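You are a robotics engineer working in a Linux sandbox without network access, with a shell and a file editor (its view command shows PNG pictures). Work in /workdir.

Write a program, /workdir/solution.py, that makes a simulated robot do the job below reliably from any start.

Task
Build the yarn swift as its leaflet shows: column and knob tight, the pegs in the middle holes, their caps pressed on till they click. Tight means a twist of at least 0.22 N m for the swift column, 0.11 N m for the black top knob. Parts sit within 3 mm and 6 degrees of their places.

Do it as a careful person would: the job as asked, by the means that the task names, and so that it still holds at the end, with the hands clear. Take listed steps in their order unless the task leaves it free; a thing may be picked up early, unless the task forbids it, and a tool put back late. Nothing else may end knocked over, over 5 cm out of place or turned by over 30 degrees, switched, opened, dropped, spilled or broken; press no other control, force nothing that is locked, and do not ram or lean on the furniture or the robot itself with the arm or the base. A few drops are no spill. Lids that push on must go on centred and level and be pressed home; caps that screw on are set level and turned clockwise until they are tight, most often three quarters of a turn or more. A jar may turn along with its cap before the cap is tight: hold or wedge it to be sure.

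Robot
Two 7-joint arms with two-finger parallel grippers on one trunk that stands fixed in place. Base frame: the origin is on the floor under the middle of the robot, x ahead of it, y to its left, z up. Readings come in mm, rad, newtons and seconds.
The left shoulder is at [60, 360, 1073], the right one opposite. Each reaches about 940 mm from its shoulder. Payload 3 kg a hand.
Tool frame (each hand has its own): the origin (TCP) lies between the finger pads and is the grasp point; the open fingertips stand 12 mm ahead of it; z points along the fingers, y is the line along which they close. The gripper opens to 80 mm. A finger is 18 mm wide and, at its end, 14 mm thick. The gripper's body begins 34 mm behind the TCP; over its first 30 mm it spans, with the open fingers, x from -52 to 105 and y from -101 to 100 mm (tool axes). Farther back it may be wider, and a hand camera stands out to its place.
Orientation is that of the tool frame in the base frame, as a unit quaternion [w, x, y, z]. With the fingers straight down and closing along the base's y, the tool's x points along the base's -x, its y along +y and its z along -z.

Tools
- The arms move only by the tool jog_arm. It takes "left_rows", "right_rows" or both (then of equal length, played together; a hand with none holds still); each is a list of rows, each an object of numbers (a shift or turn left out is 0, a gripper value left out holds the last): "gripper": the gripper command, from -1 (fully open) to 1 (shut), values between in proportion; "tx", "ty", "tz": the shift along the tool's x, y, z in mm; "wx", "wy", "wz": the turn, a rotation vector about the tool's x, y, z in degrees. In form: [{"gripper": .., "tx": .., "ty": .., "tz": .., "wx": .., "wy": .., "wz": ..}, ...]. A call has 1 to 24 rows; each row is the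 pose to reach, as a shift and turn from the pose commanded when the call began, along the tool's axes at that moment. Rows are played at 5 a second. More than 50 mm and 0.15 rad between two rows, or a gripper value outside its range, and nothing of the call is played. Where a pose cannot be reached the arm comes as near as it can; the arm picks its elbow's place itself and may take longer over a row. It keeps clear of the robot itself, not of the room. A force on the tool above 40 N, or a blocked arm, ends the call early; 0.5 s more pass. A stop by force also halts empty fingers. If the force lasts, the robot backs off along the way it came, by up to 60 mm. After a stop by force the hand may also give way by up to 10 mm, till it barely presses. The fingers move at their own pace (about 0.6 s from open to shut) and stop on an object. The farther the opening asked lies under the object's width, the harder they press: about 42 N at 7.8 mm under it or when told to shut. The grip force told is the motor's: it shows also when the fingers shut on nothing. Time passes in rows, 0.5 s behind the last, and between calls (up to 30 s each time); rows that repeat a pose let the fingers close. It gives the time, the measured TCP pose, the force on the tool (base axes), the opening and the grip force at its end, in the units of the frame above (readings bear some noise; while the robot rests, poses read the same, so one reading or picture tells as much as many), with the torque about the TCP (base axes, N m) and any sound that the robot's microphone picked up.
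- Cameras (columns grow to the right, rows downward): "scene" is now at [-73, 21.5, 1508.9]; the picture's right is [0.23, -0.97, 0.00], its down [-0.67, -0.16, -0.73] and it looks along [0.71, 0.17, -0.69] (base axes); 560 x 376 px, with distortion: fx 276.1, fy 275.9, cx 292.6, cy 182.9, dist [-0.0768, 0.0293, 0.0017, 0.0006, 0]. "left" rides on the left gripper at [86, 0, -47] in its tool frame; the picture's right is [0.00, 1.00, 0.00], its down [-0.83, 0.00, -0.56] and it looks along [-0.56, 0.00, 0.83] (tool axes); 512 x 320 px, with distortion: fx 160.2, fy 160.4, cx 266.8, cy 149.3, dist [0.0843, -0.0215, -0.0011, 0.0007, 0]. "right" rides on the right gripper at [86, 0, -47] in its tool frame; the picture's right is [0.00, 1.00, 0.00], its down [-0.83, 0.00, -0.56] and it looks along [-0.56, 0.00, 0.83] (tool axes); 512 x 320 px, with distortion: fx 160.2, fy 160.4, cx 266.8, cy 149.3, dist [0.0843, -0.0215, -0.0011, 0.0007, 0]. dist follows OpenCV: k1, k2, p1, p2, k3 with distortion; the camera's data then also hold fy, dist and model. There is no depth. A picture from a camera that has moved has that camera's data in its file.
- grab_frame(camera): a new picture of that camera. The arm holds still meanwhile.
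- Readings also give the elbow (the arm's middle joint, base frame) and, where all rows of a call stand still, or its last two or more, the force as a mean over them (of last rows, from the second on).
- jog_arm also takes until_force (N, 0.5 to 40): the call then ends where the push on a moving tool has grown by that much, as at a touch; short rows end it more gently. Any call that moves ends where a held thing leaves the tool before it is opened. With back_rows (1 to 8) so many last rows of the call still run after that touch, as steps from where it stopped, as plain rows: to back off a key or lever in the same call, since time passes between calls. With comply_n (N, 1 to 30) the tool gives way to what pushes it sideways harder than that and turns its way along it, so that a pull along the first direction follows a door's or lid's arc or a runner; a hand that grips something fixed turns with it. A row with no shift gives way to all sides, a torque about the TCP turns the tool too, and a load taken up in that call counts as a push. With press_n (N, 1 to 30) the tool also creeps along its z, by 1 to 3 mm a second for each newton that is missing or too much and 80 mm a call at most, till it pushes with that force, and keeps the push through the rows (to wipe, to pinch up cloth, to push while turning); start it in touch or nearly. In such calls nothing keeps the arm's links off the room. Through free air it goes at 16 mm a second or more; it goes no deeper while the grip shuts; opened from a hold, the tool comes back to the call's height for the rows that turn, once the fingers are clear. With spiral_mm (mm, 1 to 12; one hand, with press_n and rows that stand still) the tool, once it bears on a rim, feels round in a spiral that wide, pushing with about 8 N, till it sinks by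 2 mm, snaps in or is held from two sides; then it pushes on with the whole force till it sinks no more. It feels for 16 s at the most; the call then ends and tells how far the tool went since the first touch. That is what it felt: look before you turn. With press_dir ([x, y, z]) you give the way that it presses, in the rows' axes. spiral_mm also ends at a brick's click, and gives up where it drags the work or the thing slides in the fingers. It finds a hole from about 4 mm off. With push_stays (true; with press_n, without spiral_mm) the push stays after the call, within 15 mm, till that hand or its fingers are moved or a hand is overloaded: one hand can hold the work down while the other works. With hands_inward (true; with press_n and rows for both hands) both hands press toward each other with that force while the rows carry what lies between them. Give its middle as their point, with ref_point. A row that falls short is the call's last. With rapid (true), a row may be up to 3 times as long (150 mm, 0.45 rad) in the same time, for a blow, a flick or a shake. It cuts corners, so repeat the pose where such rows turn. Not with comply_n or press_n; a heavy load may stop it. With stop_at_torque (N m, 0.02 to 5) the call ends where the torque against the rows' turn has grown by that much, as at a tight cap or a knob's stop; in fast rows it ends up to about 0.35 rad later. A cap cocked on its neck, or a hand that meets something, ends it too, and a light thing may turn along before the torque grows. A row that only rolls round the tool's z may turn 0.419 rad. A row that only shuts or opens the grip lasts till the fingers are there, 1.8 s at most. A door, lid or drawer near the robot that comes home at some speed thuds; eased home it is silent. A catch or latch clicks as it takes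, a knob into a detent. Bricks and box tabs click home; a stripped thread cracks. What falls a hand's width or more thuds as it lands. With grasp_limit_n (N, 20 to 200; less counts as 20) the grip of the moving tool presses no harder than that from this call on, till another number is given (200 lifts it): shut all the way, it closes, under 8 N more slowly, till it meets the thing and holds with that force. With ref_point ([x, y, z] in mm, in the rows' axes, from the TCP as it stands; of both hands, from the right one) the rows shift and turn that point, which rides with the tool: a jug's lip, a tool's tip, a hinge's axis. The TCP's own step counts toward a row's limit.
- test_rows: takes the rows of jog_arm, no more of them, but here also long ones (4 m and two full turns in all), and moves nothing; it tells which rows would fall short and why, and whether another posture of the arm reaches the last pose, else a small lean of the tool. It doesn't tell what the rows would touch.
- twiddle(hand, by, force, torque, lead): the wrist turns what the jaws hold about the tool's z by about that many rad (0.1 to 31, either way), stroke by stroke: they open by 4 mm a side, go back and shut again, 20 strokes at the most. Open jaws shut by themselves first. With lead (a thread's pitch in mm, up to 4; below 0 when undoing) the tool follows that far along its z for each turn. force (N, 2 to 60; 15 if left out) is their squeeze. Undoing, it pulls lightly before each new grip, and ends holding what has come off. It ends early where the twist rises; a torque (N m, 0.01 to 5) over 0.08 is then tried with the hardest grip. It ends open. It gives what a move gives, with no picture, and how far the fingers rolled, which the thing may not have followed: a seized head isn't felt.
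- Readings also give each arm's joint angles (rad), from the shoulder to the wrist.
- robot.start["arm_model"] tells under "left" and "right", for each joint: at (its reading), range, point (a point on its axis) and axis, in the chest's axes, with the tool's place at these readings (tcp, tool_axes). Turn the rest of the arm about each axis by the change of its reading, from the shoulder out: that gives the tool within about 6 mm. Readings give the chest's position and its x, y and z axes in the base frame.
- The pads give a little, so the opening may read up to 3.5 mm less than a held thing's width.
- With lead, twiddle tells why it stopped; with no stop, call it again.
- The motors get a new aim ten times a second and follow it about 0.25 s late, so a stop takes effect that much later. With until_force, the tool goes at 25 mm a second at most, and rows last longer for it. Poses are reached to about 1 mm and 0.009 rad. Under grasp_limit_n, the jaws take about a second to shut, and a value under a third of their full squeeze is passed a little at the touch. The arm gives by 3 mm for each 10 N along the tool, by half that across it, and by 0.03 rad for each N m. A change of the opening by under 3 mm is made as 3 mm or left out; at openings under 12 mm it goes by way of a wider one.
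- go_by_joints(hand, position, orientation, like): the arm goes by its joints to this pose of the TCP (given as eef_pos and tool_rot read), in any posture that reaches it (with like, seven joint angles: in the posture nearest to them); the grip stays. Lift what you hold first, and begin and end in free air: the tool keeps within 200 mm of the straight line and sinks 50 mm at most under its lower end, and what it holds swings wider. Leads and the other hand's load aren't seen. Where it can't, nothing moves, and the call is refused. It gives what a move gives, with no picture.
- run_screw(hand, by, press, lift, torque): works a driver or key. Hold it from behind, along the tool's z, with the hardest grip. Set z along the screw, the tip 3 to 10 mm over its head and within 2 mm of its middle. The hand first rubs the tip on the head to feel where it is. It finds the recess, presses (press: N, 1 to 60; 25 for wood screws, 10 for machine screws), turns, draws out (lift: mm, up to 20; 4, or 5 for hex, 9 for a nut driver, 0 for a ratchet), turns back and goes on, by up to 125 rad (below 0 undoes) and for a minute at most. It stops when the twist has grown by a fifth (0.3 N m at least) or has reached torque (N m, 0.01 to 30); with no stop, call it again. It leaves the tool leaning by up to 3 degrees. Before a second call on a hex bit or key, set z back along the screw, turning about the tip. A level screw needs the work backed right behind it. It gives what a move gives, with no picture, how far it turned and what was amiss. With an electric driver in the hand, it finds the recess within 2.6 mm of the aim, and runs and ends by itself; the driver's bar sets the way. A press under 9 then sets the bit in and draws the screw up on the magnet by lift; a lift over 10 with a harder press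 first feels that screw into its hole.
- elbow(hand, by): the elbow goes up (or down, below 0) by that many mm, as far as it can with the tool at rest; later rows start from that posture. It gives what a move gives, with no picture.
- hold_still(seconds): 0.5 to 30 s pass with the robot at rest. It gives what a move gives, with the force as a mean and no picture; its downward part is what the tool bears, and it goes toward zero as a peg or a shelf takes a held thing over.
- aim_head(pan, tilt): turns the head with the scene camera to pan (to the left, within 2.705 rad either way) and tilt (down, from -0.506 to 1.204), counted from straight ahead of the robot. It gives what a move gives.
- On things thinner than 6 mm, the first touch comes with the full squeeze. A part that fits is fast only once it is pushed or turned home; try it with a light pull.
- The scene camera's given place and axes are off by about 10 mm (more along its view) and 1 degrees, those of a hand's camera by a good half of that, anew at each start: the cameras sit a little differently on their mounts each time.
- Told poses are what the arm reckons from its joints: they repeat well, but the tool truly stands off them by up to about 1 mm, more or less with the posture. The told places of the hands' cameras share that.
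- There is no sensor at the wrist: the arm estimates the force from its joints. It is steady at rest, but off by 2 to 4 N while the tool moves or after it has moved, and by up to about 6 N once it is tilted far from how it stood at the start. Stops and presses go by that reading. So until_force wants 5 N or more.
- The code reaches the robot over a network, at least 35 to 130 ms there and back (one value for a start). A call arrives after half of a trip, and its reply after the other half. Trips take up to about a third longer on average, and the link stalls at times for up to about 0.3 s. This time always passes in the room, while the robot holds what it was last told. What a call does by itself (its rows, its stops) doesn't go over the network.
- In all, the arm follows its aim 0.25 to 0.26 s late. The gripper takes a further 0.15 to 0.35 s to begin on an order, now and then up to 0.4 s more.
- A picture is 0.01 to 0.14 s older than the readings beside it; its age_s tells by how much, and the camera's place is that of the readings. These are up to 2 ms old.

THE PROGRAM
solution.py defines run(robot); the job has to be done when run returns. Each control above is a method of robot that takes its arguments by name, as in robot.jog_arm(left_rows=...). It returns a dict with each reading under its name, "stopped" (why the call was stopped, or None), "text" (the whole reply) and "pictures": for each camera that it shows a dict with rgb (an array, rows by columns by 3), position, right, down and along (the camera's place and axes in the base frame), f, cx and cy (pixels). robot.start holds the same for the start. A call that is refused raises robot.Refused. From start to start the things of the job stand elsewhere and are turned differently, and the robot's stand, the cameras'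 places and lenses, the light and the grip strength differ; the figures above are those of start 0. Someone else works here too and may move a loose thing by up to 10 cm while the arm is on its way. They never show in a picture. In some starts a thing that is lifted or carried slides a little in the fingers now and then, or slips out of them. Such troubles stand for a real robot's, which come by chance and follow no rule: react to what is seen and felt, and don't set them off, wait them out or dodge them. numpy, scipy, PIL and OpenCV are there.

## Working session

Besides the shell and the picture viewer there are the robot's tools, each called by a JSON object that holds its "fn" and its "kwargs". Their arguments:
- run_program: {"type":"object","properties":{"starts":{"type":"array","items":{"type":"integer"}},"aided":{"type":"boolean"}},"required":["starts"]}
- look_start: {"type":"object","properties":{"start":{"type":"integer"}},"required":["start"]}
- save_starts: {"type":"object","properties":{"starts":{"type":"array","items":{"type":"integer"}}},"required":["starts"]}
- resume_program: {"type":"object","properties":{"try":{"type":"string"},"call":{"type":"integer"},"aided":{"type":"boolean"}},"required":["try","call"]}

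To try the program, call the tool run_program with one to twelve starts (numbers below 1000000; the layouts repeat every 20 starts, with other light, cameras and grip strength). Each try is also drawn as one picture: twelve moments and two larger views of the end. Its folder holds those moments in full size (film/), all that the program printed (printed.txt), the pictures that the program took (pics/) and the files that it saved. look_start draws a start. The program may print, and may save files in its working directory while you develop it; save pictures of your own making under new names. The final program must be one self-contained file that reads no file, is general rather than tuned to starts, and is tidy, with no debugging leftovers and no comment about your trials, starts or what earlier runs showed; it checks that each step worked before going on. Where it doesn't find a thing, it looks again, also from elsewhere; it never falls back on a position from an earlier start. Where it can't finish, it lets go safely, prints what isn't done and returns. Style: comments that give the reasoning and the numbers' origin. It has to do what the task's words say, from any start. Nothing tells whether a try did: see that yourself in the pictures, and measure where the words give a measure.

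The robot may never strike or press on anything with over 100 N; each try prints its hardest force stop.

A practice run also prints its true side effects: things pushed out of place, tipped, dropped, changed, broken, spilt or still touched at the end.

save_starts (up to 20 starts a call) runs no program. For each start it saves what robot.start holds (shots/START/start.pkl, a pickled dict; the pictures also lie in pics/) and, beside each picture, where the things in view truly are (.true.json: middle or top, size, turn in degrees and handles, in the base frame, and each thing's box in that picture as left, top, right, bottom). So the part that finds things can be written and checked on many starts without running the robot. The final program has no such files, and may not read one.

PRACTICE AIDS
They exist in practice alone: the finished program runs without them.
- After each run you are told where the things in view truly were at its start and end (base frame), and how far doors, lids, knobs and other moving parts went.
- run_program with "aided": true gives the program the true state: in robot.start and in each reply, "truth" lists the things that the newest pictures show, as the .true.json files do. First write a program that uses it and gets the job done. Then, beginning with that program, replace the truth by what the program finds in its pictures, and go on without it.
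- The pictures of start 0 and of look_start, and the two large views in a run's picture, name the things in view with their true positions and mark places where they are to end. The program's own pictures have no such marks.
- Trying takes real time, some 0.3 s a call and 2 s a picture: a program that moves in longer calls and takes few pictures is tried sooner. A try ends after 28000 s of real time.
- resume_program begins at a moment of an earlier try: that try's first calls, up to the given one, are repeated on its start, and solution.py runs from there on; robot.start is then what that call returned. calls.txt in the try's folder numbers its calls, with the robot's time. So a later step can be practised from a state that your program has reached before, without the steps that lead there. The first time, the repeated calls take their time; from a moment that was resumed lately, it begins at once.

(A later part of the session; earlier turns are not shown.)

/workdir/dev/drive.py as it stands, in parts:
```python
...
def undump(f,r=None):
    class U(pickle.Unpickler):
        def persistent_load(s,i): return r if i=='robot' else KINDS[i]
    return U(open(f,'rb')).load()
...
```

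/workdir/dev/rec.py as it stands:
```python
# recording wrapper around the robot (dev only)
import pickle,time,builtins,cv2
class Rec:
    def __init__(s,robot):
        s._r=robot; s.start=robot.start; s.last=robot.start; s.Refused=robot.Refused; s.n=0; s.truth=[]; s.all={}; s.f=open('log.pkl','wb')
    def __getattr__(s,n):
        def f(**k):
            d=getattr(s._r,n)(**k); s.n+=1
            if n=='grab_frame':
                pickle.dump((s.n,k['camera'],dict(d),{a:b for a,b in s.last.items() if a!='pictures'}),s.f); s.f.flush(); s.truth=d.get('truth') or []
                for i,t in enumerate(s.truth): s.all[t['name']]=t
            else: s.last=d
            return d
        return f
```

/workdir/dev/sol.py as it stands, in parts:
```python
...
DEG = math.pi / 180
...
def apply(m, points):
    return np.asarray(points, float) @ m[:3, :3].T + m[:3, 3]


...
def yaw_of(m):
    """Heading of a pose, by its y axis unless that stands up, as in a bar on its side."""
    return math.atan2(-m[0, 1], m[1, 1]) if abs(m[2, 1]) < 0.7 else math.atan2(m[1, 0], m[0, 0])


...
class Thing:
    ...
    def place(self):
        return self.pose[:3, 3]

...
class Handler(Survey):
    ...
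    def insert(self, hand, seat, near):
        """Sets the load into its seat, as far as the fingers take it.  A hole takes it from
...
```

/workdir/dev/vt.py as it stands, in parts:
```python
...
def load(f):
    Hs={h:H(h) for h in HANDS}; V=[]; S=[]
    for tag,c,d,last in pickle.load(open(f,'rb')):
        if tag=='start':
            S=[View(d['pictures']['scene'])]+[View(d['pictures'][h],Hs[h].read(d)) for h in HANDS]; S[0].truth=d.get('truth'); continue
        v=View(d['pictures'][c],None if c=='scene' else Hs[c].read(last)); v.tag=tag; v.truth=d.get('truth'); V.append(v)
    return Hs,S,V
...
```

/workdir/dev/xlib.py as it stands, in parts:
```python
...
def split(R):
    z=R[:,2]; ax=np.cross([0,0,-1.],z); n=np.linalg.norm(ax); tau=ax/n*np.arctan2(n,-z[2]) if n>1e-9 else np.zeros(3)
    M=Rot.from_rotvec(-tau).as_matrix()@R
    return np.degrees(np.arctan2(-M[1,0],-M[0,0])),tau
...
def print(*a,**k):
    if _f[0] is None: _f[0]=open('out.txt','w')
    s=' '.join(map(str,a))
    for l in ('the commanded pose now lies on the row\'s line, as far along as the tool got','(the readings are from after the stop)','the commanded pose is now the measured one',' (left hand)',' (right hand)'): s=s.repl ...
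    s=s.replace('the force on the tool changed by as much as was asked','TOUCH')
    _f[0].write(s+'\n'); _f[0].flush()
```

View /workdir/runs/067_start228/film.png

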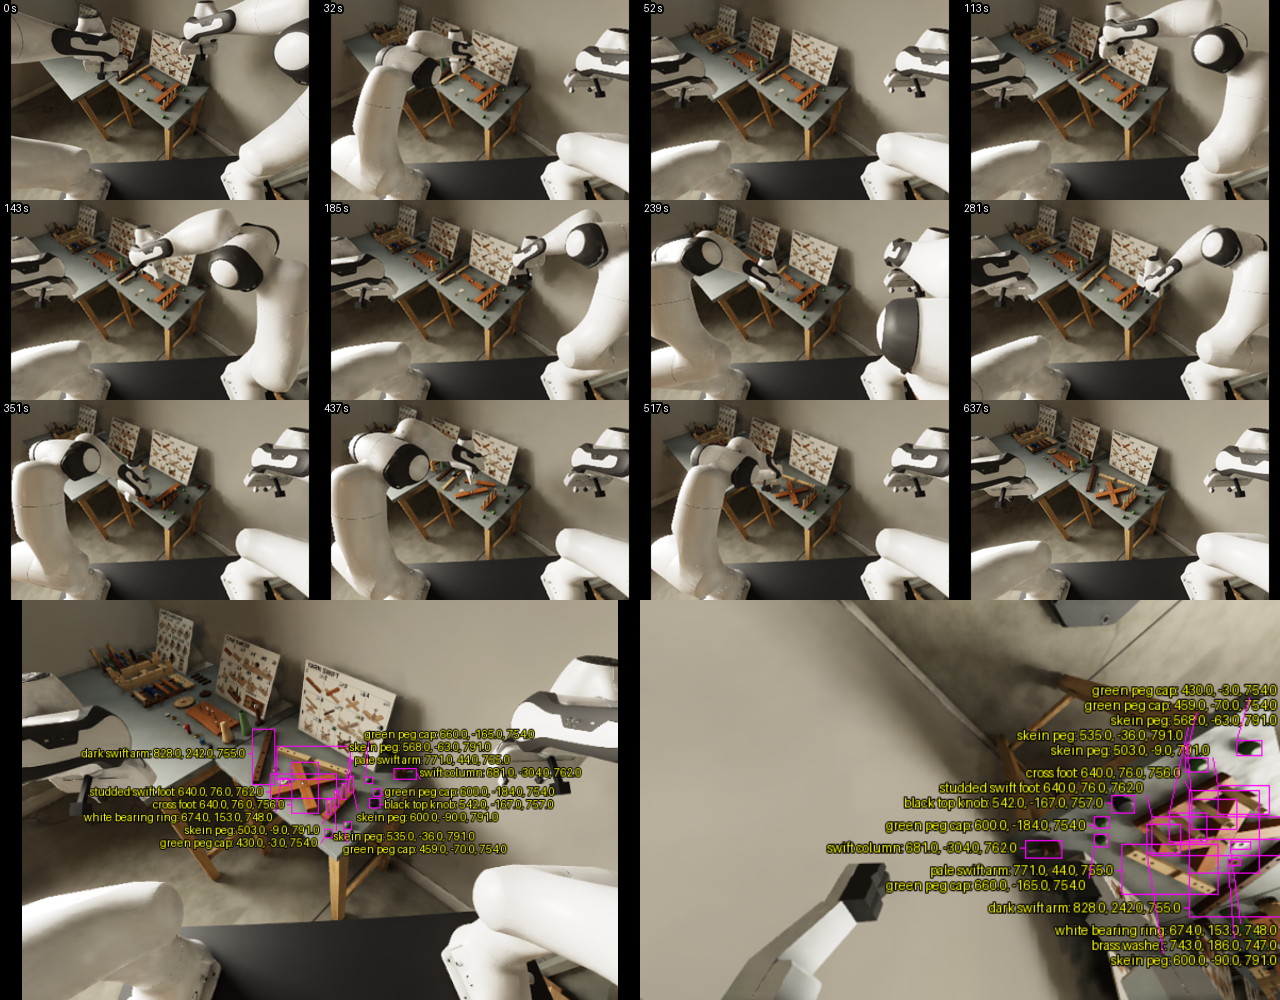

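```bash
cd /workdir; head -24 runs/067_start1008/out.txt | cut -c1-170; grep -n '!#' runs/067_start1008/out.txt | grep -v heard | cut -c1-220; cat > /tmp/a.py <<'EOF'
import sys,glob; sys.path.insert(0,'/workdir/dev')
from drive import *
import builtins
f=sorted(glob.glob('/workdir/runs/067_start1008/state_*.pkl'),key=lambda s:int(s.split('_')[-1][:-4]))[1]
B,n=undump(f); builtins.print(f)
for t in B.things: builtins.print(t.kind.name,t.place.round(0),round(yaw_of(t.pose)/DEG),apply(inv(B.bench.frame),t.place).round(0))
EOF
cd /tmp; python3 /tmp/a.py
```

```text
prepared cpu 930 17 things; site [135.0 420.0 165.0]
#41 t=80 r carry column t43 426,96>310,49
   refit colum d[-0.1 0.2 0.0] 0.64*0.74/155
   refit colum d[0.3 0.5 0.0] 0.59*0.73/170
   load colum d[-0.0 0.3 -0.0] in hand [37.6 0.1 44.5] 0.78*0.58/142
   load colum d[0.3 -0.7 -0.1] in hand [53.3 -0.3 61.8] 0.62*0.54/153
     glide z 82.3 lag 0.5 F[1.0 -0.7 -0.4] op 8.4 
   refit colum d[-0.5 -1.0 0.0] 0.56*0.61/165
#60 t=139 l carry white ring t0 103,359>30,310
#66 TROUBLE Trouble("the pale arm doesn't show where it should be") @ ['make', 'carry', 'take', 'grasp', 'look_round']
Trouble: the pale arm doesn't show where it should be.
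   #93 seek pale arm -> ('pale  d[0.8 -0.1 0.0] y0.3', '[198.3 537.8 10.0]', '', False, '0.67*0.90/685')
   #93 stock; missing [] | tilted: []
#93 t=209 l carry white ring t0 103,359>150,270
   refit white d[0.9 0.2 0.0] 0.75*0.91/39
   refit white d[1.0 0.9 0.0] 0.76*0.69/68
   load white d[1.1 -0.2 0.0] in hand [0.1 0.3 13.5] 0.80*0.37/58
   load white d[0.9 0.5 0.3] in hand [0.1 0.3 13.4] 0.80*0.52/58
     glide z 13.8 lag 0.1 F[-1.6 -0.2 -0.1] op 30.7 
   refit white d[0.6 0.3 0.0] 0.76*0.93/63
#108 t=236 l carry brass washer t0 49,356>30,230
   refit brass d[0.6 -1.1 0.0] 0.60*0.90/39
   refit brass d[0.6 -0.8 0.0] 0.67*0.93/69
   load brass d[0.2 0.6 0.0] in hand [4.1 0.2 13.7] 0.70*0.81/57
39:     !#152 stopped in row 12: the held thing left the tool; the commanded pose is now the ['stopped in row 12: the held '] z 73 op 0.0
90:     !#309 stopped in row 1: the force on the tool passed its limit at 40 N (the readings [] z 14 op 23.0
215:     !#645 stopped in row 1: the force on the tool passed its limit at 40 N (the readings [] z 14 op 31.4
407:     !#1116 stopped in row 1: the force on the tool passed its limit at 40 N (the readings [] z 14 op 35.0
/workdir/runs/067_start1008/state_41.pkl
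dark arm [930. 265. 745.] -34 [204. 620.   0.]
cross foot [634. -41. 745.] -46 [212. 194.   0.]
studded foot [760.  73. 745.] 41 [221. 363.   0.]
pale arm [884. 196. 745.] -46 [220. 538.   0.]
peg rack [552. -49. 745.] 140 [160. 130.   0.]
peg [600. -90. 751.] 140 [222. 135.   6.]
peg [568. -63. 751.] 140 [181. 132.   6.]
peg [536. -36. 751.] 140 [139. 128.   6.]
peg [503.  -9. 751.] 140 [ 97. 124.   6.]
white ring [674. 153. 745.] -44 [103. 359.   0.]
green cap [ 659. -164.  745.] -45 [317. 125.   0.]
brass washer [635. 189. 745.] -44 [ 50. 357.   0.]
green cap [583. 104. 745.] -45 [ 73. 260.   0.]
green cap [431.  -2. 745.] -46 [41. 78.  0.]
column [ 717. -261.  745.] -44 [427.  97.   0.]
green cap [753. -22. 745.] -45 [283. 292.   0.]
black knob [ 543. -167.  745.] -45 [237.  40.   0.]
```

```bash
cd /workdir; grep -n "mount cross" -A42 runs/067_start234/out.txt | cut -c1-200 | head -70; grep -n "TROUBLE.*31 mm" -B8 -A3 runs/067_start234/out.txt | cut -c1-200;  grep -n "TROUBLE.*no room" -B12 -A12 runs/067_start234/out.txt | cut -c1-200
```

```text
33:#122 t=243 l mount cross foot t0 47,273>180,300
34-   refit cross d[0.6 -0.1 0.0] y0.7 0.84*0.91/77
35-   refit cross d[0.7 -0.9 0.0] y0.7 0.80*0.91/117
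36-   load cross d[0.9 -0.4 0.1] y0.6 in hand [0.7 0.4 25.1] 0.84*0.73/105
37-   load cross d[0.0 0.2 1.3] y0.5 in hand [0.8 0.4 25.0] 0.74*0.86/103
38-   swift studd d[-0.0 -0.5 0.3] y0.0 0.78*0.83/101 
39-   load cross d[0.1 0.3 0.8] y-0.0 in hand [0.8 0.4 25.0] 0.74*0.85/103
40-   swift studd d[0.1 -0.2 0.7] y0.0 0.79*0.89/180 
41-   aim error (tool xy) [-0.2 -0.5] tilts 0 0 seat tilt 0.0
42-     glide z 46.3 lag 0.1 F[-0.3 -0.4 1.6] op 35.8 
43-     glide z 43.4 lag -0.3 F[-0.5 -0.9 -0.1] op 35.8 
44-     glide z 41.4 lag 0.2 F[-1.3 -1.1 0.5] op 35.8 
45-   feel_in True searches 0
46-     glide z 35.1 lag 0.6 F[-0.1 -0.7 2.4] op 35.8 
47-#143 t=273 finish cross foot
48-   feel_in True searches 0
49-   feel_in True searches 0
50-#208 TROUBLE Trouble("the cross foot doesn't go flush") @ ['finish', 'lap_home']
51-Trouble: the cross foot doesn't go flush.
52-   #224 stock; missing [] | tilted: []
53-#224 t=398 finish cross foot
54-     glide z 34.5 lag 3.3 F[-2.7 0.1 5.3] op 79.8 
55-   swift cross d[1.1 -0.4 0.5] y0.5 0.74*0.86/94 
56-#230 t=416 l mount column t0 303,308>183,299
57-   refit colum d[0.2 -0.7 0.0] 0.64*0.76/117
58-   refit colum d[0.2 -0.6 0.0] 0.71*0.75/135
59-   load colum d[0.2 -0.6 -0.0] in hand [-0.6 0.3 58.2] 0.68*0.74/105
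60-   load colum d[-0.1 -0.2 -0.1] in hand [-0.7 0.3 58.2] 0.66*0.63/105
61-   swift studd d[-0.1 0.3 0.1] y0.4 0.81*0.81/88 cross d[0.4 0.4 0.2] y0.6 0.71*0.66/66 
62-   load colum d[-0.4 -0.5 0.8] in hand [-0.7 0.3 58.2] 0.68*0.60/105
63-   swift studd d[-0.2 0.2 0.1] y0.5 0.80*0.86/138 cross d[0.6 0.2 0.1] y0.7 0.71*0.59/140 
64-   aim error (tool xy) [-0.8 -0.1] tilts 0 0 seat tilt 0.0
65-     glide z 89.9 lag 0.2 F[-0.5 -0.2 -0.5] op 9.2 
66-     glide z 87.3 lag 0.1 F[-0.2 0.1 0.6] op 9.2 
67-     glide z 84.9 lag 0.2 F[-0.9 -1.9 0.7] op 9.2 
68-   feel_in True searches 0
69-     glide z 84.8 lag -0.4 F[-0.8 -2.0 1.0] op 9.2 
70-     glide z 84.8 lag 2.1 F[-2.1 -0.9 5.0] op 9.2 
71-#252 t=450 finish column
72-   swift studd d[-0.3 -0.5 0.3] y0.3 0.68*0.87/55 cross d[0.2 0.4 0.3] y0.5 0.70*0.49/74 colum d[-0.3 -0.8 0.3] 0.67*0.62/148 
73-     glide z 84.3 lag 2.7 F[-2.0 -1.7 5.3] op 9.5 
74-   swift studd d[-0.3 -0.6 0.2] y0.2 0.67*0.87/55 cross d[0.3 0.4 0.3] y0.5 0.72*0.52/74 colum d[-0.2 -0.8 0.3] 0.67*0.68/149 
75-     glide z 82.8 lag 2.3 F[-1.3 -0.4 4.8] op 9.5 
108-     glide z 99.1 lag 0.2 F[-0.2 -0.8 1.5] op 30.5 
109-   feel_in True searches 0
110-     glide z 75.1 lag -0.4 F[-0.8 0.0 0.5] op 30.5 
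111-   swift white d[1.0 -0.4 0.3] 0.80*0.83/21 
112-#392 t=628 l mount pale arm t0 191,518>185,298
113-   refit pale  d[0.5 0.0 0.0] y-0.2 0.86*0.97/122
114-   refit pale  d[0.9 0.3 0.0] y-0.3 0.72*0.95/182
115-     !#399 stopped in row 1: the force on the tool passed its limit at 40 N (the readings [] z 13 op 30.8
116:#399 TROUBLE Trouble('the fingers closed to 31 mm on the pale arm') @ ['make', 'mount', 'take', 'grasp']
117-Trouble: the fingers closed to 31 mm on the pale arm.
118-   #415 stock; missing [] | tilted: []
119-#415 t=662 l mount pale arm t0 191,519>185,298
169-   load black d[-0.0 -0.4 0.7] in hand [-1.0 0.2 21.5] 0.77*0.73/60
170-   swift studd d[0.3 0.1 -0.2] y-0.2 0.67*0.75/20 dark  d[0.4 0.1 0.0] y-0.2 0.86*0.75/143 brass d[0.3 -0.6 -0.2] 0.66*0.72/23 
171-   load black d[0.4 -0.3 -0.5] in hand [-1.0 0.2 21.5] 0.78*0.65/60
172-   swift studd d[0.1 0.2 -0.3] y-0.3 0.76*0.82/37 dark  d[0.4 0.2 -0.0] y-0.1 0.85*0.81/312 brass d[0.3 -0.7 -0.3] 0.71*0.81/41 
173-   aim error (tool xy) [0.4 -0.3] tilts 0 0 seat tilt 0.0
174-     glide z 120.6 lag -0.2 F[0.8 0.6 0.6] op 30.2 
175-   feel_in True searches 0
176-     glide z 120.6 lag 0.1 F[1.1 0.6 0.5] op 30.2 
177-     glide z 120.6 lag 2.6 F[0.4 0.5 3.9] op 30.2 
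178-#505 t=806 finish black knob
179-   swift studd d[0.2 0.2 -0.1] y-0.2 0.73*0.80/18 brass d[0.5 -0.9 -0.1] 0.41*0.13/5 black d[0.5 0.1 0.1] 0.59*0.64/72 
180-     glide z 120.0 lag 2.4 F[-0.3 1.5 5.5] op 30.5 
181:#514 TROUBLE Trouble('there is no room to turn the black knob') @ ['finish', 'screw_home', 'wind_back', 'sweep']
182-Trouble: there is no room to turn the black knob.
183-   #529 stock; missing [] | tilted: []
184-#529 t=843 finish black knob
185-   swift studd d[0.2 0.2 0.1] y-0.8 0.67*0.69/20 brass d[0.0 -0.9 0.1] 0.52*0.20/8 black d[0.3 0.0 -0.5] 0.70*0.34/76 
186-     glide z 119.7 lag 2.4 F[-2.4 0.8 4.0] op 30.5 
187-   swift studd d[0.5 -0.0 0.1] y-0.9 0.68*0.62/20 brass d[0.2 -1.1 0.1] 0.44*0.23/8 black d[0.5 -0.2 -0.2] 0.66*0.32/76 
188-     glide z 118.5 lag 2.3 F[-2.0 -0.3 3.8] op 30.5 
189-   swift studd d[-0.0 0.2 0.0] y-0.8 0.70*0.67/20 brass d[-0.3 -0.9 0.0] 0.51*0.21/8 black d[0.0 0.0 0.0] 0.63*0.32/76 
190-     glide z 118.0 lag 2.5 F[-1.3 -0.6 3.5] op 30.5 
191-   swift studd d[0.2 0.1 0.1] y-0.9 0.68*0.65/20 brass d[0.0 -1.0 0.1] 0.44*0.16/6 black d[0.2 0.1 0.4] 0.62*0.37/76 
192-     glide z 117.3 lag 2.6 F[-2.2 1.0 4.7] op 30.5 
193-   swift studd d[-0.5 0.3 0.0] y-0.9 0.68*0.71/20 brass d[-0.7 -0.8 0.1] 0.48*0.23/5 black d[-0.4 0.2 -0.5] 0.62*0.32/76 
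```

```bash
cd /workdir; for n in 309 645 1116; do grep -n "!#$n" -B6 -A4 runs/067_start1008/out.txt | cut -c1-260; echo; done; sed -n 95,190p src/d_fit.py
```

```text
84-   refit pale  d[0.6 0.2 0.0] y0.3 0.75*0.91/136
85-   refit pale  d[0.9 0.2 0.0] y0.3 0.78*0.88/196
86-   refit pale  d[0.6 0.3 0.0] y0.1 0.79*0.93/163
87-#302 t=620 l carry green cap t0 282,292>170,50
88-   refit green d[-0.7 -0.4 0.0] 0.32*0.88/38
89-   refit green d[0.1 -0.1 0.0] 0.35*0.84/68
90:     !#309 stopped in row 1: the force on the tool passed its limit at 40 N (the readings [] z 14 op 23.0
91-   load green d[-0.7 0.6 -0.0] in hand [0.7 0.1 13.7] 0.42*0.56/46
92-   load green d[56.2 -57.3 25.4] in hand [0.7 0.1 13.7] 0.11*0.00/75
93-     glide z 15.0 lag 1.0 F[-1.3 0.9 -0.1] op 28.8 
94-#318 TROUBLE Trouble("the green cap doesn't show where it should be") @ ['make', 'carry', 'refit']

209-   feel_in True searches 0
210-     glide z 76.0 lag -0.1 F[0.2 -0.3 -0.5] op 29.8 
211-   swift white d[-0.2 0.0 -0.1] 0.71*0.76/23 
212-#638 t=1129 l mount pale arm t0 169,509>138,340
213-   refit pale  d[0.4 0.1 0.0] y0.1 0.77*0.90/123
214-   refit pale  d[0.5 -0.1 0.0] y0.2 0.73*0.94/183
215:     !#645 stopped in row 1: the force on the tool passed its limit at 40 N (the readings [] z 14 op 31.4
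216-#645 TROUBLE Trouble('the fingers closed to 31 mm on the pale arm') @ ['make', 'mount', 'take', 'grasp']
217-Trouble: the fingers closed to 31 mm on the pale arm.
218-   #662 stock; missing [] | tilted: []
219-#662 t=1163 l mount pale arm t0 170,508>138,340

401-     glide z 162.5 lag 0.3 F[0.3 0.8 -1.1] op 23.0 
402-     let_go tints 0.17 0.30 0.34 0.17 0.29 0.36 0.18 0.31 0.36 capT 0
403-   swift green d[-0.7 0.5 -2.1] t1/0 0.84*0.19/61 
404-#1107 t=1799 l mount green cap t0 40,76>250,371
405-   refit green d[1.0 0.4 0.0] 0.37*0.90/38
406-   refit green d[0.6 1.0 0.0] 0.44*0.91/69
407:     !#1116 stopped in row 1: the force on the tool passed its limit at 40 N (the readings [] z 14 op 35.0
408-#1116 TROUBLE Trouble('the fingers closed to 35 mm on the green cap') @ ['make', 'mount', 'take', 'grasp']
409-Trouble: the fingers closed to 35 mm on the green cap.
410-   #1133 stock; missing [] | tilted: []
411-#1133 t=1843 l mount green cap t0 42,77>249,372

            outline = Outline(view, thing, scene)
            if len(outline.uv):
                # Near views count more: they show more pixels of it.
                share = view.lens[0] / np.linalg.norm(outline.points - view.camera[:3, 3], axis=1)
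                offset, weight = outline.measure(2)
                inside = outline.profiles(np.array([-1.8]), view.likeness(outline.colour))[:, 0]
                edges += share @ (weight * np.exp(-0.5 * (offset / 0.8) ** 2))
                colour += share @ np.where(outline.coloured, inside, 0.7)
                self.seen += share.sum()
        self.edges, self.colour = edges / (self.seen + 4), colour / (self.seen + 4)
        self.score = self.edges * self.colour
        self.merit = self.score + 0.5 * self.edges    # trusts the colour less

    def denies(self, least=0.27):
        """Glare and shade can spoil the colour, so this goes by the edges alone.  They come to
        0.4 or more where a thing is, and mostly to under 0.25 where it is not."""
        return self.seen > 20 and self.edges < least


def tint(views, thing, scene):
    """How much of a thing's colour shows just inside its outline; a coarser test."""
    inside = [outline.profiles(np.array([-3.0]), outline.view.likeness(outline.colour))[:, 0]
              for outline in (Outline(view, thing, scene) for view in views) if len(outline.uv)]
    return np.concatenate([[0], *inside]).mean()


def best_fit(views, groups, scene, play, schedules, starts=({},)):
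    """Tries several series of reaches, from several starting poses, and keeps the fit that the
    pictures bear out best.  The first try is the likeliest and wins a near tie."""
    known = {thing: thing.pose for thing in itertools.chain(*groups)}
    best, best_merit = None, -1.0
    for start, reaches in itertools.product(starts, schedules):
        put(known | start)
        adjust(views, groups, scene, play, reaches=reaches)
        merit = sum(Evidence(views, thing, scene).merit for thing in known if thing.present)
        if merit > best_merit:
            best, best_merit = {thing: thing.pose for thing in known}, merit + 0.04 * (best is None)
    put(best)


def put(poses):
    for thing, m in poses.items():
        thing.pose = m


def moved(m, step, frame):
    """A pose after a shift and turn given in some frame."""
    return frame @ pose(step[:3], rot(step[3:])) @ inv(frame) @ m


def levers(outline, frame):
    """Outward motion of the outline's pixels for each shift and turn in a frame."""
    push = np.einsum("ni,nij->nj", outline.normal, outline.slope) @ frame[:3, :3]
    return np.hstack([push, np.cross(apply(inv(frame), outline.points), push)])


def adjust(views, groups, scene, play, hand=None, reaches=(3, 2, 2, 1.5)):
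    """Moves rigid groups of things till their outlines lie on the pictures' edges.  `play` is
    how far each may be off, as three shifts and three turns in its first thing's frame; groups
    may lie within each other.  With a hand, its camera's mount is fitted as well."""
    mount_play = np.array([6, 6, 6, DEG, DEG, DEG]) * (hand is not None)
    # The last unknown is how much blur fattens every outline, in pixels.
    scale = np.concatenate([*np.broadcast_to(play, (len(groups), 6)), mount_play, [0.15]])
    things = [thing for thing in dict.fromkeys(itertools.chain(*groups)) if thing.present]
    total = np.zeros(len(scale))
    for reach in reaches:
        rows, offsets, weights = [np.zeros((0, len(scale)))], [[]], [[]]
        for view, thing in itertools.product(views, things):
            outline = Outline(view, thing, scene)
            if len(outline.uv):
                row = np.ones((len(outline.uv), len(scale)))
                for k, group in enumerate(groups):
                    frame = group[0].pose
                    row[:, 6 * k:6 * k + 6] = levers(outline, frame) if thing in group else 0
                row[:, -7:-1] = -levers(outline, view.camera) * (view.hand is hand)
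                offset, weight = outline.measure(reach)
                rows.append(row * scale)
                offsets.append(offset)
                weights.append(weight)
        rows, offsets, weights = map(np.concatenate, (rows, offsets, weights))
        total[-1], step = 0, np.zeros(len(scale))
        for spread in (reach, reach / 2, reach / 4, reach / 4):
            # Edges scatter by about 0.2 px, but neighbours err alike: 0.5 px allows for that.
            weight = weights / (1 + ((offsets - rows @ step) / spread) ** 2) ** 2 / 0.5 ** 2
            normal = (rows.T * weight) @ rows + np.eye(len(scale))
            step = np.linalg.solve(normal, rows.T @ (weight * offsets) - total)
        total += step
        step *= scale
        for k, group in enumerate(groups):
            frame = group[0].pose
            for thing in group:
                thing.pose = moved(thing.pose, step[6 * k:6 * k + 6], frame)
        if hand is not None:
            hand.mount = moved(hand.mount, step[-7:-1], hand.mount)
            for view in views:
                view.remount()
```

```bash
cd /workdir; cat src/f_find.py; cat dev/pm.py; sed -n 1,30p src/a_head.py
```

```text
# ---------------------------------------------------------------------------- finding the parts

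LYING_FLAT = np.array([6, 6, 0, 0, 0, 4 * DEG])   # the play of a thing on the bench
FROM_AFAR, FROM_NEAR = (8, 5, 3, 2, 1.5), (3, 3, 2, 1.5)    # search reaches of a fit, in pixels
MAP_STEP, MAP_EDGE = 3.0, 30.0


def leaflet_on(frame, lean):
    return Thing(LEAFLET, frame @ pose((LEAFLET_X + 1, sum(LEAFLET_Y) / 2, 0), rot((0, lean, 0))))


def overlaps(thing, other, depth=3.0):
    """Whether two things would stand in each other by more than that."""
    if abs(thing.place[2] - other.place[2]) > 30:
        return False
    points = apply(inv(other.pose) @ thing.pose, ground(thing.kind, 0, step=6))[:, :2]
    half = np.array(other.kind.size[:2]) / 2 - depth
    if other.kind.is_bar:
        return bool((np.abs(points) < half).all(1).any())
    return bool((np.linalg.norm(points, axis=1) < half[0]).any())


def colour_map(views, bench, colour, levels, known=()):
    """The mean likeness to a colour in the pictures, flattened onto planes at these heights.
    Known things of that colour are left out."""
    total = cover = 0.0
    for level, view in itertools.product(levels, views):
        grid = plane_grid(bench.frame, (-MAP_EDGE, TABLE_DEPTH + 10),
                          (-MAP_EDGE, TABLE_WIDTH + MAP_EDGE), MAP_STEP, level)
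        eye = view.camera[:3, 3]
        image, valid = view.rectify(grid, view.likeness(colour))
        valid[valid] = ~hidden_by(bench.leaflet, eye, grid[valid], 2.0)
        for thing in known:
            if thing.kind.colour == colour:
                lit = valid & (image > 0)
                image[lit] *= ~hidden_by(thing, eye, 2 * grid[lit] - eye, 2.0)
        weight = valid / dot(grid - eye, grid - eye)[..., 0]
        total, cover = total + weight * image, cover + weight
    return (total / (cover + 1e-6)).astype(np.float32)


def patches(mean, bench, length, width, count):
    """Poses on the bench where a colour map shows a patch of that size, the clearest first."""
    span = math.ceil((length / 2 + 12) / MAP_STEP)
    x, y = np.mgrid[-span:span + 1, -span:span + 1] * MAP_STEP
    yaws = np.arange(0, 180, 3) * DEG if length > width else [0.0]
    scores = []
    for yaw in yaws:
        c, s = math.cos(yaw), math.sin(yaw)
        beyond = (np.maximum(np.abs(c * x + s * y) - length / 2, np.abs(c * y - s * x) - width / 2)
                  if length > width else np.hypot(x, y) - width / 2)
        inner, outer = beyond < -1, (beyond > 2) & (beyond < 11)
        scores.append(cv2.filter2D(mean, -1, inner / inner.sum() - outer / outer.sum()))
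    score, yaw = np.max(scores, 0), np.take(yaws, np.argmax(scores, 0))
    score[:, int((TABLE_WIDTH + 12 + MAP_EDGE) / MAP_STEP):] = 0    # the neighbour's table
    peaks = np.argwhere((score == cv2.dilate(score, np.ones((9, 9)))) & (score > 0.04))
    return [bench.frame @ flat(*(MAP_STEP * np.array(peak) - MAP_EDGE), yaw[peak], 0)
            for peak in sorted(map(tuple, peaks), key=lambda peak: -score[peak])[:count]]


def guesses(views, bench, kind, count):
    """Places where a standing part's colour shows in its size and form."""
    levels = {COLUMN: (8, 22, 36), PEG: (35, 55, 75)}.get(kind, [0.8 * kind.size[2]])
    found = []
    for m in patches(colour_map(views, bench, kind.colour, levels), bench, *kind.size[:2], 200):
        guess = Thing(kind, m)
        if len(found) < count and not any(overlaps(guess, other, 6.0) for other in found):
            found.append(guess)
    return found


def nearest_views(views, thing, count=5):
    shown = [view for view in views if view.project(thing.place[None])[1][0]]
    return sorted(shown, key=lambda view: math.dist(view.camera[:3, 3], thing.place))[:count]


def find(views, bench, kinds, scene):
    """Looks for one part of each listed kind that stands free on the bench.  All guesses are
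    fitted and compete, so that a place goes to the kind that explains it best."""
    rated = []
    for kind in dict.fromkeys(kinds):
        for thing in guesses(views, bench, kind, kinds.count(kind) + (3 if kind.is_bar else 7)):
            if not any(overlaps(thing, other, 6.0) for other in scene):
                near = nearest_views(views, thing)
                adjust(near, [[thing]], scene, LYING_FLAT, reaches=FROM_AFAR)
                rated.append((Evidence(near, thing, scene), thing))
    found, wanted = [], list(kinds)
    for evidence, thing in sorted(rated, key=lambda item: -item[0].score):
        free = not any(overlaps(thing, other) for other in scene + found)
        if thing.kind in wanted and evidence.score > 0.25 and evidence.seen > 8 and free:
            wanted.remove(thing.kind)
            found.append(thing)
    return found


def find_rack(views, bench, scene):
    """The rack with its four pegs, or nothing.  The pegs hide much of it, so it is found by
    them: any two neighbours in the row leave three ways to place it."""
    tips = guesses(views, bench, PEG, 14)
    rated = []
    for a, b in itertools.combinations(tips, 2):
        step = b.place - a.place
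        if abs(np.linalg.norm(step) - RACK_PITCH) < 7:
            for middle in (a.place + k * step for k in (-0.5, 0.5, 1.5)):
                rack = Thing(RACK, flat(*middle[:2], math.atan2(step[1], step[0])))
                pegs = [Thing(PEG, rack.pose @ pose((x, 0, 6))) for x in RACK_HOLES]
                votes = sum(min(apart(peg.pose, tip.pose) for tip in tips) < 9 for peg in pegs)
                if (not any(overlaps(rack, other) for other in scene)
                        and all(apart(rack.pose, group[0].pose) > 9 for _, group in rated)):
                    rated.append((votes, [rack, *pegs]))
    best, best_score = [], 0.25
    for _, group in sorted(rated, key=lambda item: -item[0])[:4]:
        near = nearest_views(views, group[0], 7)
        adjust(near, [group], scene + group, LYING_FLAT, reaches=FROM_AFAR)
        score = min(Evidence(near, thing, scene + group).score for thing in group[1:])
        if score > best_score:
            best, best_score = group, score
    return best


def level_frame(thing, height):
    """A level frame on the point of a thing's axis at that height."""
    return flat(*apply(thing.pose, (0, 0, height))[:2], yaw_of(thing.pose), thing.place[2])


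def nudge(views, thing, scene, play=LYING_FLAT, schedules=(FROM_NEAR,)):
    """Fits a thing that can only have shifted and turned on what it lies on."""
    pivot = Thing(thing.kind, level_frame(thing, thing.kind.size[2] / 2), False)
    best_fit(views, [[pivot, thing]], scene, play, schedules)


def slide_along(views, bar, scene):
    """A bar that was pushed along itself still fits with its sides, so it is also fitted from the
    best other place on its line.  That wins if clearly more of its outline shows there."""
    def merit(m):
        bar.pose = m
        evidence = Evidence(views, bar, scene)
        return evidence.seen * (evidence.edges - 0.35)

    known = bar.pose
    bar.pose = max((known @ pose((x, 0, 0)) for x in range(-108, 109, 4) if abs(x) > 4), key=merit)
    nudge(views, bar, scene)
    other = bar.pose
    bar.pose = other if merit(other) > 1.2 * max(merit(known), 10) else known


def resting(kind, lean):
    """Pose of a part that leans so far, with its middle over the origin and touching the floor.
    A bar leans about its length."""
    thing = Thing(kind, pose(rotation=rot((lean, 0, 0) if kind.is_bar else (0, lean, 0))))
    return shifted(thing.pose, (*-thing.middle[:2], -thing.bottom * (lean != 0)))


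def fallen_guesses(views, bench, kind, scene):
    """Poses in which a dropped part may lie: on the bench, on a bar or on the swift's arms."""
    length, width, height = kind.size
    found = []
    for floor, count in ((0, 4), (22, 2), (88, 2)):
        def places(level, *size):
            mean = colour_map(views, bench, kind.colour, [floor + level], scene)
            return [raised(m, floor) for m in patches(mean, bench, *size, count)]

        if kind is PEG:
            found += [m @ flat(0, 0, yaw, 0) @ resting(kind, math.pi / 2)
                      for m in places(10, height, width) for yaw in (0, math.pi)]
            found += places(40, width, width)[:2 * (floor == 0)]
            continue
        for m in places(min(0.8 * height, 25), length, width):
            found.append(m)
            if kind.is_bar:
                found += [m @ resting(kind, lean) for lean in QUARTERS[1:]]
            if kind in (CAP, KNOB):
                found.append(m @ resting(kind, math.pi))
            if kind in (CAP, KNOB, COLUMN):
                # The column is found by its wooden end, 20 off its middle.
                side = shifted(resting(kind, math.pi / 2), (20 * (kind is COLUMN), 0, 0))
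                found += [m @ flat(0, 0, yaw * DEG, 0) @ side for yaw in range(0, 360, 45)]
    return found


def find_fallen(views, bench, kind, scene, seats):
    """The likeliest pose of a part that may lie anyhow, and the evidence for it.  It may also
    have dropped onto one of its seats."""
    def fit(thing, play, reaches):
        near = nearest_views(views, thing)
        pivot = Thing(kind, flat(*thing.middle[:2], yaw_of(thing.pose), thing.middle[2]), False)
        adjust(near, [[pivot, thing]], scene, play, reaches=reaches)
        twin = any(other.kind is kind and math.dist(other.middle, thing.middle) < 11
                   for other in scene)
        evidence = Evidence(near, thing, scene)
        return evidence.merit * (not twin and thing.bottom > TABLE_Z - 4), thing, evidence

    loose = np.array([6, 6, 3, 2 * DEG, 6 * DEG, 4 * DEG if kind.is_bar else 15 * DEG])
    rated = [fit(Thing(kind, m), loose, FROM_AFAR)
             for m in seats + fallen_guesses(views, bench, kind, scene)]
    rated = [fit(thing, 2 * loose, FROM_AFAR[1:])
             for _, thing, _ in sorted(rated, key=lambda item: -item[0])[:6]]
    return max([(0, None, None), *rated], key=lambda item: item[0])[1:]


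def tidy_pose(thing):
    """Rounds a fitted pose off to the plain way of lying that it is near to, if any."""
    kind, middle, lean, axis = thing.kind, thing.middle, tilt_of(thing.pose), thing.pose[:3, 2]
    yaw = yaw_of(thing.pose) if kind.is_bar else math.atan2(axis[1], axis[0])
    for plain, near in ((0, 2.5 if kind.is_bar else 14), (90, 7), (180, 20)):
        if abs(lean - plain * DEG) < near * DEG:
            lean = plain * DEG
    if lean == 0 or not kind.is_bar:
        m = flat(*middle[:2], yaw) @ resting(kind, lean)
        height = middle[2] - Thing(kind, m).middle[2]
        floor = min((0, 18, 20, 22, 88), key=lambda floor: abs(floor - height))
        thing.pose = raised(m, floor if abs(floor - height) < 3 else height)
# pm.py RUN first last [cols scale]: montage of the pictures taken between two calls
import sys,glob,os,subprocess
R='/workdir/runs/'+sys.argv[1]; a,b=int(sys.argv[2]),int(sys.argv[3])
calls=[l.split() for l in open(R+'/calls.txt')]
g=[int(c[0]) for c in calls if c[3]=='grab_frame']
P=sorted(glob.glob(R+'/pics/*.png'),key=lambda f:int(os.path.basename(f).split('_')[0]))
P=[p for p in P if not os.path.basename(p).startswith('000')]
print(len(g),len(P))
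from PIL import Image,ImageDraw
cols=int(sys.argv[4]) if len(sys.argv)>4 else 3; sc=float(sys.argv[5]) if len(sys.argv)>5 else 1
S=[(c,p) for c,p in zip(g,P) if a<=c<=b]
w,h=int(512*sc),int(320*sc)
W=Image.new('RGB',(w*cols,h*((len(S)+cols-1)//cols)))
for k,(c,p) in enumerate(S):
    im=Image.open(p).convert('RGB').resize((w,h),Image.BICUBIC); ImageDraw.Draw(im).text((2,2),'#%d %ss %s'%(c,calls[c-1][1],os.path.basename(p)),fill=(255,255,0)); W.paste(im,((k%cols)*w,(k//cols)*h))
W.save('/tmp/m.png'); print([(c,os.path.basename(p)) for c,p in S])
"""Builds the yarn swift in the order of its leaflet.

Lengths are in mm and angles in rad.  A pose is a 4x4 matrix in the robot's base frame.
"""
import collections
import copy
import functools
import itertools
import math
from dataclasses import dataclass, field, replace

import cv2
import numpy as np
from numpy.linalg import inv
from scipy.spatial.distance import cdist
from scipy.spatial.transform import Rotation

HANDS = ("left", "right")
UP = np.array([0.0, 0.0, 1.0])
DEG = math.pi / 180
QUARTERS = [k * math.pi / 2 for k in range(4)]

# The bench, measured in rectified pictures.  Its frame has the origin at the front right
# corner of the top, x toward the wall and y to the left.
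TABLE_Z = 745.0
TABLE_DEPTH, TABLE_WIDTH = 500.0, 670.0
LEAFLET_X, LEAFLET_Y = 371.0, (139.0, 561.0)    # the foot of the leaflet, which leans back


class Trouble(Exception):
```

```bash
cd /workdir; grep -H "passed its limit" runs/0[2-6]*/out.txt | sed 's/the force on the tool passed its limit//' | cut -c1-170 | tail -40; cat > /tmp/a.py <<'EOF'
import pickle,sys
f=open('/workdir/runs/067_start1008/log.pkl','rb')
while True:
    try: n,c,d,last=pickle.load(f)
    except EOFError: break
    if n in(307,308,309,310,311): print(n,last['text'][:1500]); print([ (t['name'],t['centre'],t['tilt']) for t in d['truth'] if 'cap' in t['name']])
EOF
python3 /tmp/a.py
```

```text
runs/035_start160/out.txt:     !#791 stopped in row 1:  at 40 N (the readings [] z 12 op 31.1
runs/035_start166/out.txt:     !#374 stopped in row 8:  at 40 N (the readings [] z 16 op 25.6
runs/036_start162/out.txt:     !#330 stopped in row 14:  at 40 N (the reading [] z 105 op 43.8
runs/036_start162/out.txt:#330 TROUBLE Trouble('the left hand was stopped: stopped in row 14:  at 40 N (the readings are from after the sto @ ['finish', 'screw_home', '<g
runs/036_start162/out.txt:Trouble: the left hand was stopped: stopped in row 14:  at 40 N ; .
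runs/036_start162/out.txt:     !#410 stopped in row 14:  at 40 N (the reading [] z 108 op 43.8
runs/036_start162/out.txt:#410 TROUBLE Trouble('the left hand was stopped: stopped in row 14:  at 40 N (the readings are from after the sto @ ['finish', 'screw_home', '<g
runs/036_start162/out.txt:Trouble: the left hand was stopped: stopped in row 14:  at 40 N ; .
runs/038_start175/out.txt:     !#420 stopped in row 1:  at 40 N (the readings [] z 13 op 36.3
runs/038_start176/out.txt:     !#46 stopped in row 1:  at 40 N (the readings [] z 14 op 32.2
runs/038_start177/out.txt:     !#147 stopped in row 1:  at 40 N (the reading [] z 13 op 22.6
runs/039_start185/out.txt:     !#640 stopped in row 10:  at 40 N (the readin [] z 38 op 23.0
runs/039_start185/out.txt:     !#641 stopped in row 1:  at 40 N (the reading [] z 39 op 23.0
runs/039_start189/out.txt:     !#189 stopped in row 9:  at 40 N (the readings [] z 38 op 23.0
runs/039_start189/out.txt:     !#227 stopped in row 9:  at 40 N (the readings [] z 37 op 23.0
runs/040_start194/out.txt:     !#750 stopped in row 1:  at 40 N (the reading [] z 13 op 37.5
runs/040_start197/out.txt:     !#461 stopped in row 1:  at 40 N (the readings [] z 102 op 8.2
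runs/040_start201/out.txt:     !#960 stopped in row 12:  at 40 N (the readin [] z 77 op 22.9
runs/040_start201/out.txt:#960 TROUBLE Trouble('the right hand was stopped: stopped in row 12:  at 40 N (the readings are from after the s @ ['make', 'carry', 'set_down',
runs/040_start201/out.txt:Trouble: the right hand was stopped: stopped in row 12:  at 40 N ; .
runs/053_start206/out.txt:     !#252 stopped in row 1:  at 40 N (the readings [] z 68 op 31.6
runs/053_start206/out.txt:#252 TROUBLE Trouble('the left hand was stopped: stopped in row 1:  at 40 N (the readings are from after the stop @ ['finish', 'screw_home', '<g
runs/053_start206/out.txt:Trouble: the left hand was stopped: stopped in row 1:  at 40 N ; .
runs/053_start209/out.txt:     !#86 stopped in row 9:  at 40 N (the reading [] z 38 op 22.8
runs/067_start1008/out.txt:     !#309 stopped in row 1:  at 40 N (the readings [] z 14 op 23.0
runs/067_start1008/out.txt:     !#645 stopped in row 1:  at 40 N (the readings [] z 14 op 31.4
runs/067_start1008/out.txt:     !#1116 stopped in row 1:  at 40 N (the readings [] z 14 op 35.0
runs/067_start234/out.txt:     !#399 stopped in row 1:  at 40 N (the readings [] z 13 op 30.8
307 time_s: 627.8
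left_eef_pos: [753.3, -21.6, 785.6]
left_tool_rot: [0.0, 0.175, 0.985, 0.0]
left_ft_force: [-1.0, 1.0, 0.1]
left_wrist_torque: [-0.11, -0.09, 0.02]
left_opening: 39.6
left_grip_force: 0.0
left_joint angles: [0.407, 1.244, 0.202, 0.819, -0.216, 1.094, 0.22]
left_elbow: [352.2, 216.0, 1098.2]
right_eef_pos: [359.2, -469.7, 1039.5]
right_tool_rot: [0.0, 0.002, 1.0, -0.001]
right_ft_force: [0.1, -1.0, 1.4]
right_wrist_torque: [0.23, -0.13, 0.17]
right_opening: 79.9
right_grip_force: 0.1
right_joint angles: [-0.197, -0.717, -0.152, 2.801, -0.115, 1.054, -0.251]
right_elbow: [-85.9, -343.0, 1365.0]
left joints allow a turn about the tool's z of: [4.014, -1.92]
chest position: [0.0, 0.1, 1073.0]
chest axes: [[1.0, 0.0, 0.0], [0.0, 1.0, 0.0], [0.0, 0.0, 1.0]]
head pan, tilt: [0.037, 0.829]
[('green peg cap', [447.0, -56.0, 754.0], 0), ('green peg cap', [430.0, -3.0, 754.0], 0), ('green peg cap', [754.0, -21.0, 754.0], 0), ('green peg cap', [660.0, -165.0, 754.0], 0)]
310 time_s: 631.3
left_eef_pos: [753.9, -21.8, 758.7]
left_tool_rot: [0.002, 0.176, 0.984, 0.001]
left_ft_force: [-0.6, 0.2, 0.7]
left_mean force: [-2.35, 1.27, 3.38]
left_wrist_torque: [-0.06, 0.04, 0.0]
left_opening: 23.0
left_grip_force: 31.0
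left_joint angles: [0.417, 1.314, 0.195, 0.761, -0.218, 1.079, 0.218]
left_elbow: [352.0, 213.2, 1075.0]
right_eef_pos: [359.2, -469.7, 1039.5]
right_tool_rot: [0.0, 0.002, 1.0, -0.001]
right_ft_force: [0.3, -0.8, 1.3]
right_mean force: [0.29, -0.89, 1.29]
right_wrist_torque: [0.21, -0.11, 0.17]
right_opening: 79.9
right_grip_force: 0.1
right_joint angles: [-0.197, -0.717, -0.152, 2.801, -0.115, 1.054, -0.251]
right_elbow: [-85.9, -343.0, 1365.0]
left joints allow a turn about the tool's z of: [4.014, -1.92]
chest position: [0.0, 0.1, 1073.0]
chest axes: [[1.0, 0.0, 0.0], [0.0, 1.0, 0.0], [0.0, 0.0, 1.0]]
head pan, tilt: [0.037, 0.829]
stops so far: 1, the hardest at 40 N
stopped in row 1 (left hand): the force on the tool passed its limit at 40 N (the readings are from after the stop); the commanded pose is now the measured one
[('green peg cap', [447.0, -56.0, 754.0], 0), ('green peg cap', [430.0, -3.0, 754.0], 0), ('green peg cap', [754.0, -22.0, 754.0], 0), ('green peg cap', [660.0, -165.0, 754.0], 0)]
```

```bash
cd /workdir; cat > /tmp/a.py <<'EOF'
import pickle,sys
for R,a,b in (('067_start234',140,232),('067_start1011',170,280)):
    f=open('/workdir/runs/%s/log.pkl'%R,'rb'); prev=None
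    while True:
        try: n,c,d,last=pickle.load(f)
        except EOFError: break
        if a<=n<=b:
            T=[(t['name'][:5],t['centre'],t['yaw'],t['tilt'],t['foot_top_z']) for t in d['truth'] if 'foot' in t['name']]
            if T!=prev and len(T)==2: print(n,T); prev=T
EOF
python3 /tmp/a.py; grep -n "mount cross" -A22 runs/067_start1011/out.txt | cut -c1-170 | head -60; grep -h -A1 "finish cross\|finish dark" runs/067_start*/out.txt | grep -v "^--" | cut -c1-100 | paste - - | cut -c1-150
```

```text
212 [('studd', [698.0, 124.0, 762.0], 60.0, 0, [745.0, 779.0]), ('cross', [698.0, 124.0, 756.0], 150.0, 0, [745.0, 767.0])]
170 [('studd', [657.0, 113.0, 762.0], 0.0, 0, [745.0, 779.0]), ('cross', [657.0, 113.0, 790.0], -90.0, 0, [779.0, 802.0])]
253 [('studd', [657.0, 113.0, 762.0], 0.0, 0, [745.0, 779.0]), ('cross', [658.0, 112.0, 763.0], -90.0, 8, [749.0, 778.0])]
45:#154 t=295 l mount cross foot t0 189,251>119,320
46-   refit cross d[-0.2 -0.1 0.0] y0.1 0.87*0.72/77
47-   refit cross d[0.4 -0.3 0.0] y0.2 0.82*0.59/118
48-   load cross d[0.3 -0.4 -0.0] y-0.0 in hand [0.0 0.0 24.8] 0.85*0.44/105
49-   load cross d[-0.1 0.2 0.3] y0.1 in hand [0.4 0.1 24.8] 0.80*0.73/106
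50-   swift studd d[-0.1 0.0 0.2] y-0.1 0.75*0.67/113 
51-   load cross d[-0.0 -0.1 0.4] y-0.2 in hand [0.5 0.1 27.8] 0.81*0.72/109
52-   swift studd d[0.1 0.2 0.6] y-0.1 0.79*0.70/194 
53-   aim error (tool xy) [0.3 0.1] tilts 0 0 seat tilt 0.0
54-     glide z 48.8 lag -0.2 F[-0.4 -0.9 0.2] op 36.0 
55-     glide z 46.8 lag 0.3 F[0.0 -1.5 0.3] op 36.0 
56-     glide z 44.1 lag 0.1 F[-0.2 -1.2 0.8] op 36.0 
57-   feel_in True searches 0
58-     glide z 37.9 lag 0.5 F[-0.1 0.3 1.9] op 36.0 
59-#176 t=328 finish cross foot
60-     glide z 39.9 lag 1.8 F[-2.2 1.7 5.8] op 36.6 
61-   feel_in True searches 1
62-     glide z 39.7 lag 1.6 F[0.2 0.4 3.8] op 36.3 
63-     glide z 37.2 lag 1.6 F[-0.1 0.3 3.5] op 36.3 
64-   feel_in True searches 2
65-     glide z 39.2 lag 1.1 F[0.4 -1.1 1.4] op 36.6 
66-     glide z 37.3 lag 1.7 F[0.2 -0.2 3.3] op 36.6 
67-   feel_in True searches 1
#471 t=910 finish cross foot	   swift cross d[1.4 0.0 0.3] y-0.5 0.72*0.78/99 
#717 t=1245 finish dark arm	     glide z 101.1 lag 5.1 F[-3.8 0.7 9.1] op 79.9 
#791 t=1356 finish dark arm	     glide z 100.9 lag 4.9 F[-2.0 -0.8 9.8] op 79.7 
#190 t=344 finish cross foot	     glide z 33.9 lag 3.0 F[0.2 0.5 5.8] op 79.8 
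#405 t=618 finish dark arm	     glide z 99.8 lag 3.4 F[-1.1 0.7 6.0] op 79.8 
#176 t=328 finish cross foot	     glide z 39.9 lag 1.8 F[-2.2 1.7 5.8] op 36.6 
#277 t=497 finish cross foot	     glide z 34.3 lag 3.3 F[-2.2 0.4 6.8] op 80.1 
#693 t=1170 finish dark arm	   feel_in True searches 0
#234 t=467 finish cross foot	     glide z 34.0 lag 3.7 F[-4.4 2.6 6.0] op 79.9 
#168 t=304 finish cross foot	     glide z 34.2 lag 3.7 F[-4.0 0.7 7.1] op 80.1 
#392 t=602 finish dark arm	     glide z 99.9 lag 3.6 F[-3.5 2.0 6.6] op 79.8 
#147 t=266 finish cross foot	     glide z 33.9 lag 3.1 F[-3.0 -0.4 6.3] op 80.0 
#374 t=567 finish dark arm	     glide z 100.1 lag 3.3 F[-3.7 0.7 5.8] op 80.0 
#143 t=273 finish cross foot	   feel_in True searches 0
#224 t=398 finish cross foot	     glide z 34.5 lag 3.3 F[-2.7 0.1 5.3] op 79.8 
#458 t=735 finish dark arm	     glide z 100.7 lag 3.8 F[-3.1 0.1 8.0] op 80.1 
#544 t=1137 finish cross foot	     glide z 33.9 lag 2.9 F[-1.3 -0.7 6.1] op 79.8 
#757 t=1422 finish dark arm	     glide z 100.0 lag 3.3 F[-0.6 -0.7 6.4] op 79.8 
#177 t=331 finish cross foot	     glide z 39.7 lag 1.9 F[-0.6 0.9 4.4] op 36.3 
#447 t=704 finish dark arm	     glide z 100.1 lag 3.3 F[-0.9 1.2 8.2] op 79.9 
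#197 t=345 finish cross foot	     glide z 34.0 lag 3.1 F[-2.4 1.2 8.5] op 80.0 
#434 t=643 finish dark arm	     glide z 100.3 lag 3.8 F[-1.5 2.7 7.8] op 80.0 
#181 t=336 finish cross foot	     glide z 33.8 lag 3.2 F[-2.6 0.6 6.5] op 79.8 
#407 t=643 finish dark arm	     glide z 100.2 lag 3.9 F[-2.6 0.2 9.9] op 80.0 
#172 t=294 finish cross foot	   swift cross d[0.3 1.9 0.3] y0.4 0.78*0.93/91 
#383 t=571 finish dark arm	     glide z 100.6 lag 4.0 F[-2.3 0.8 7.3] op 79.7 
```

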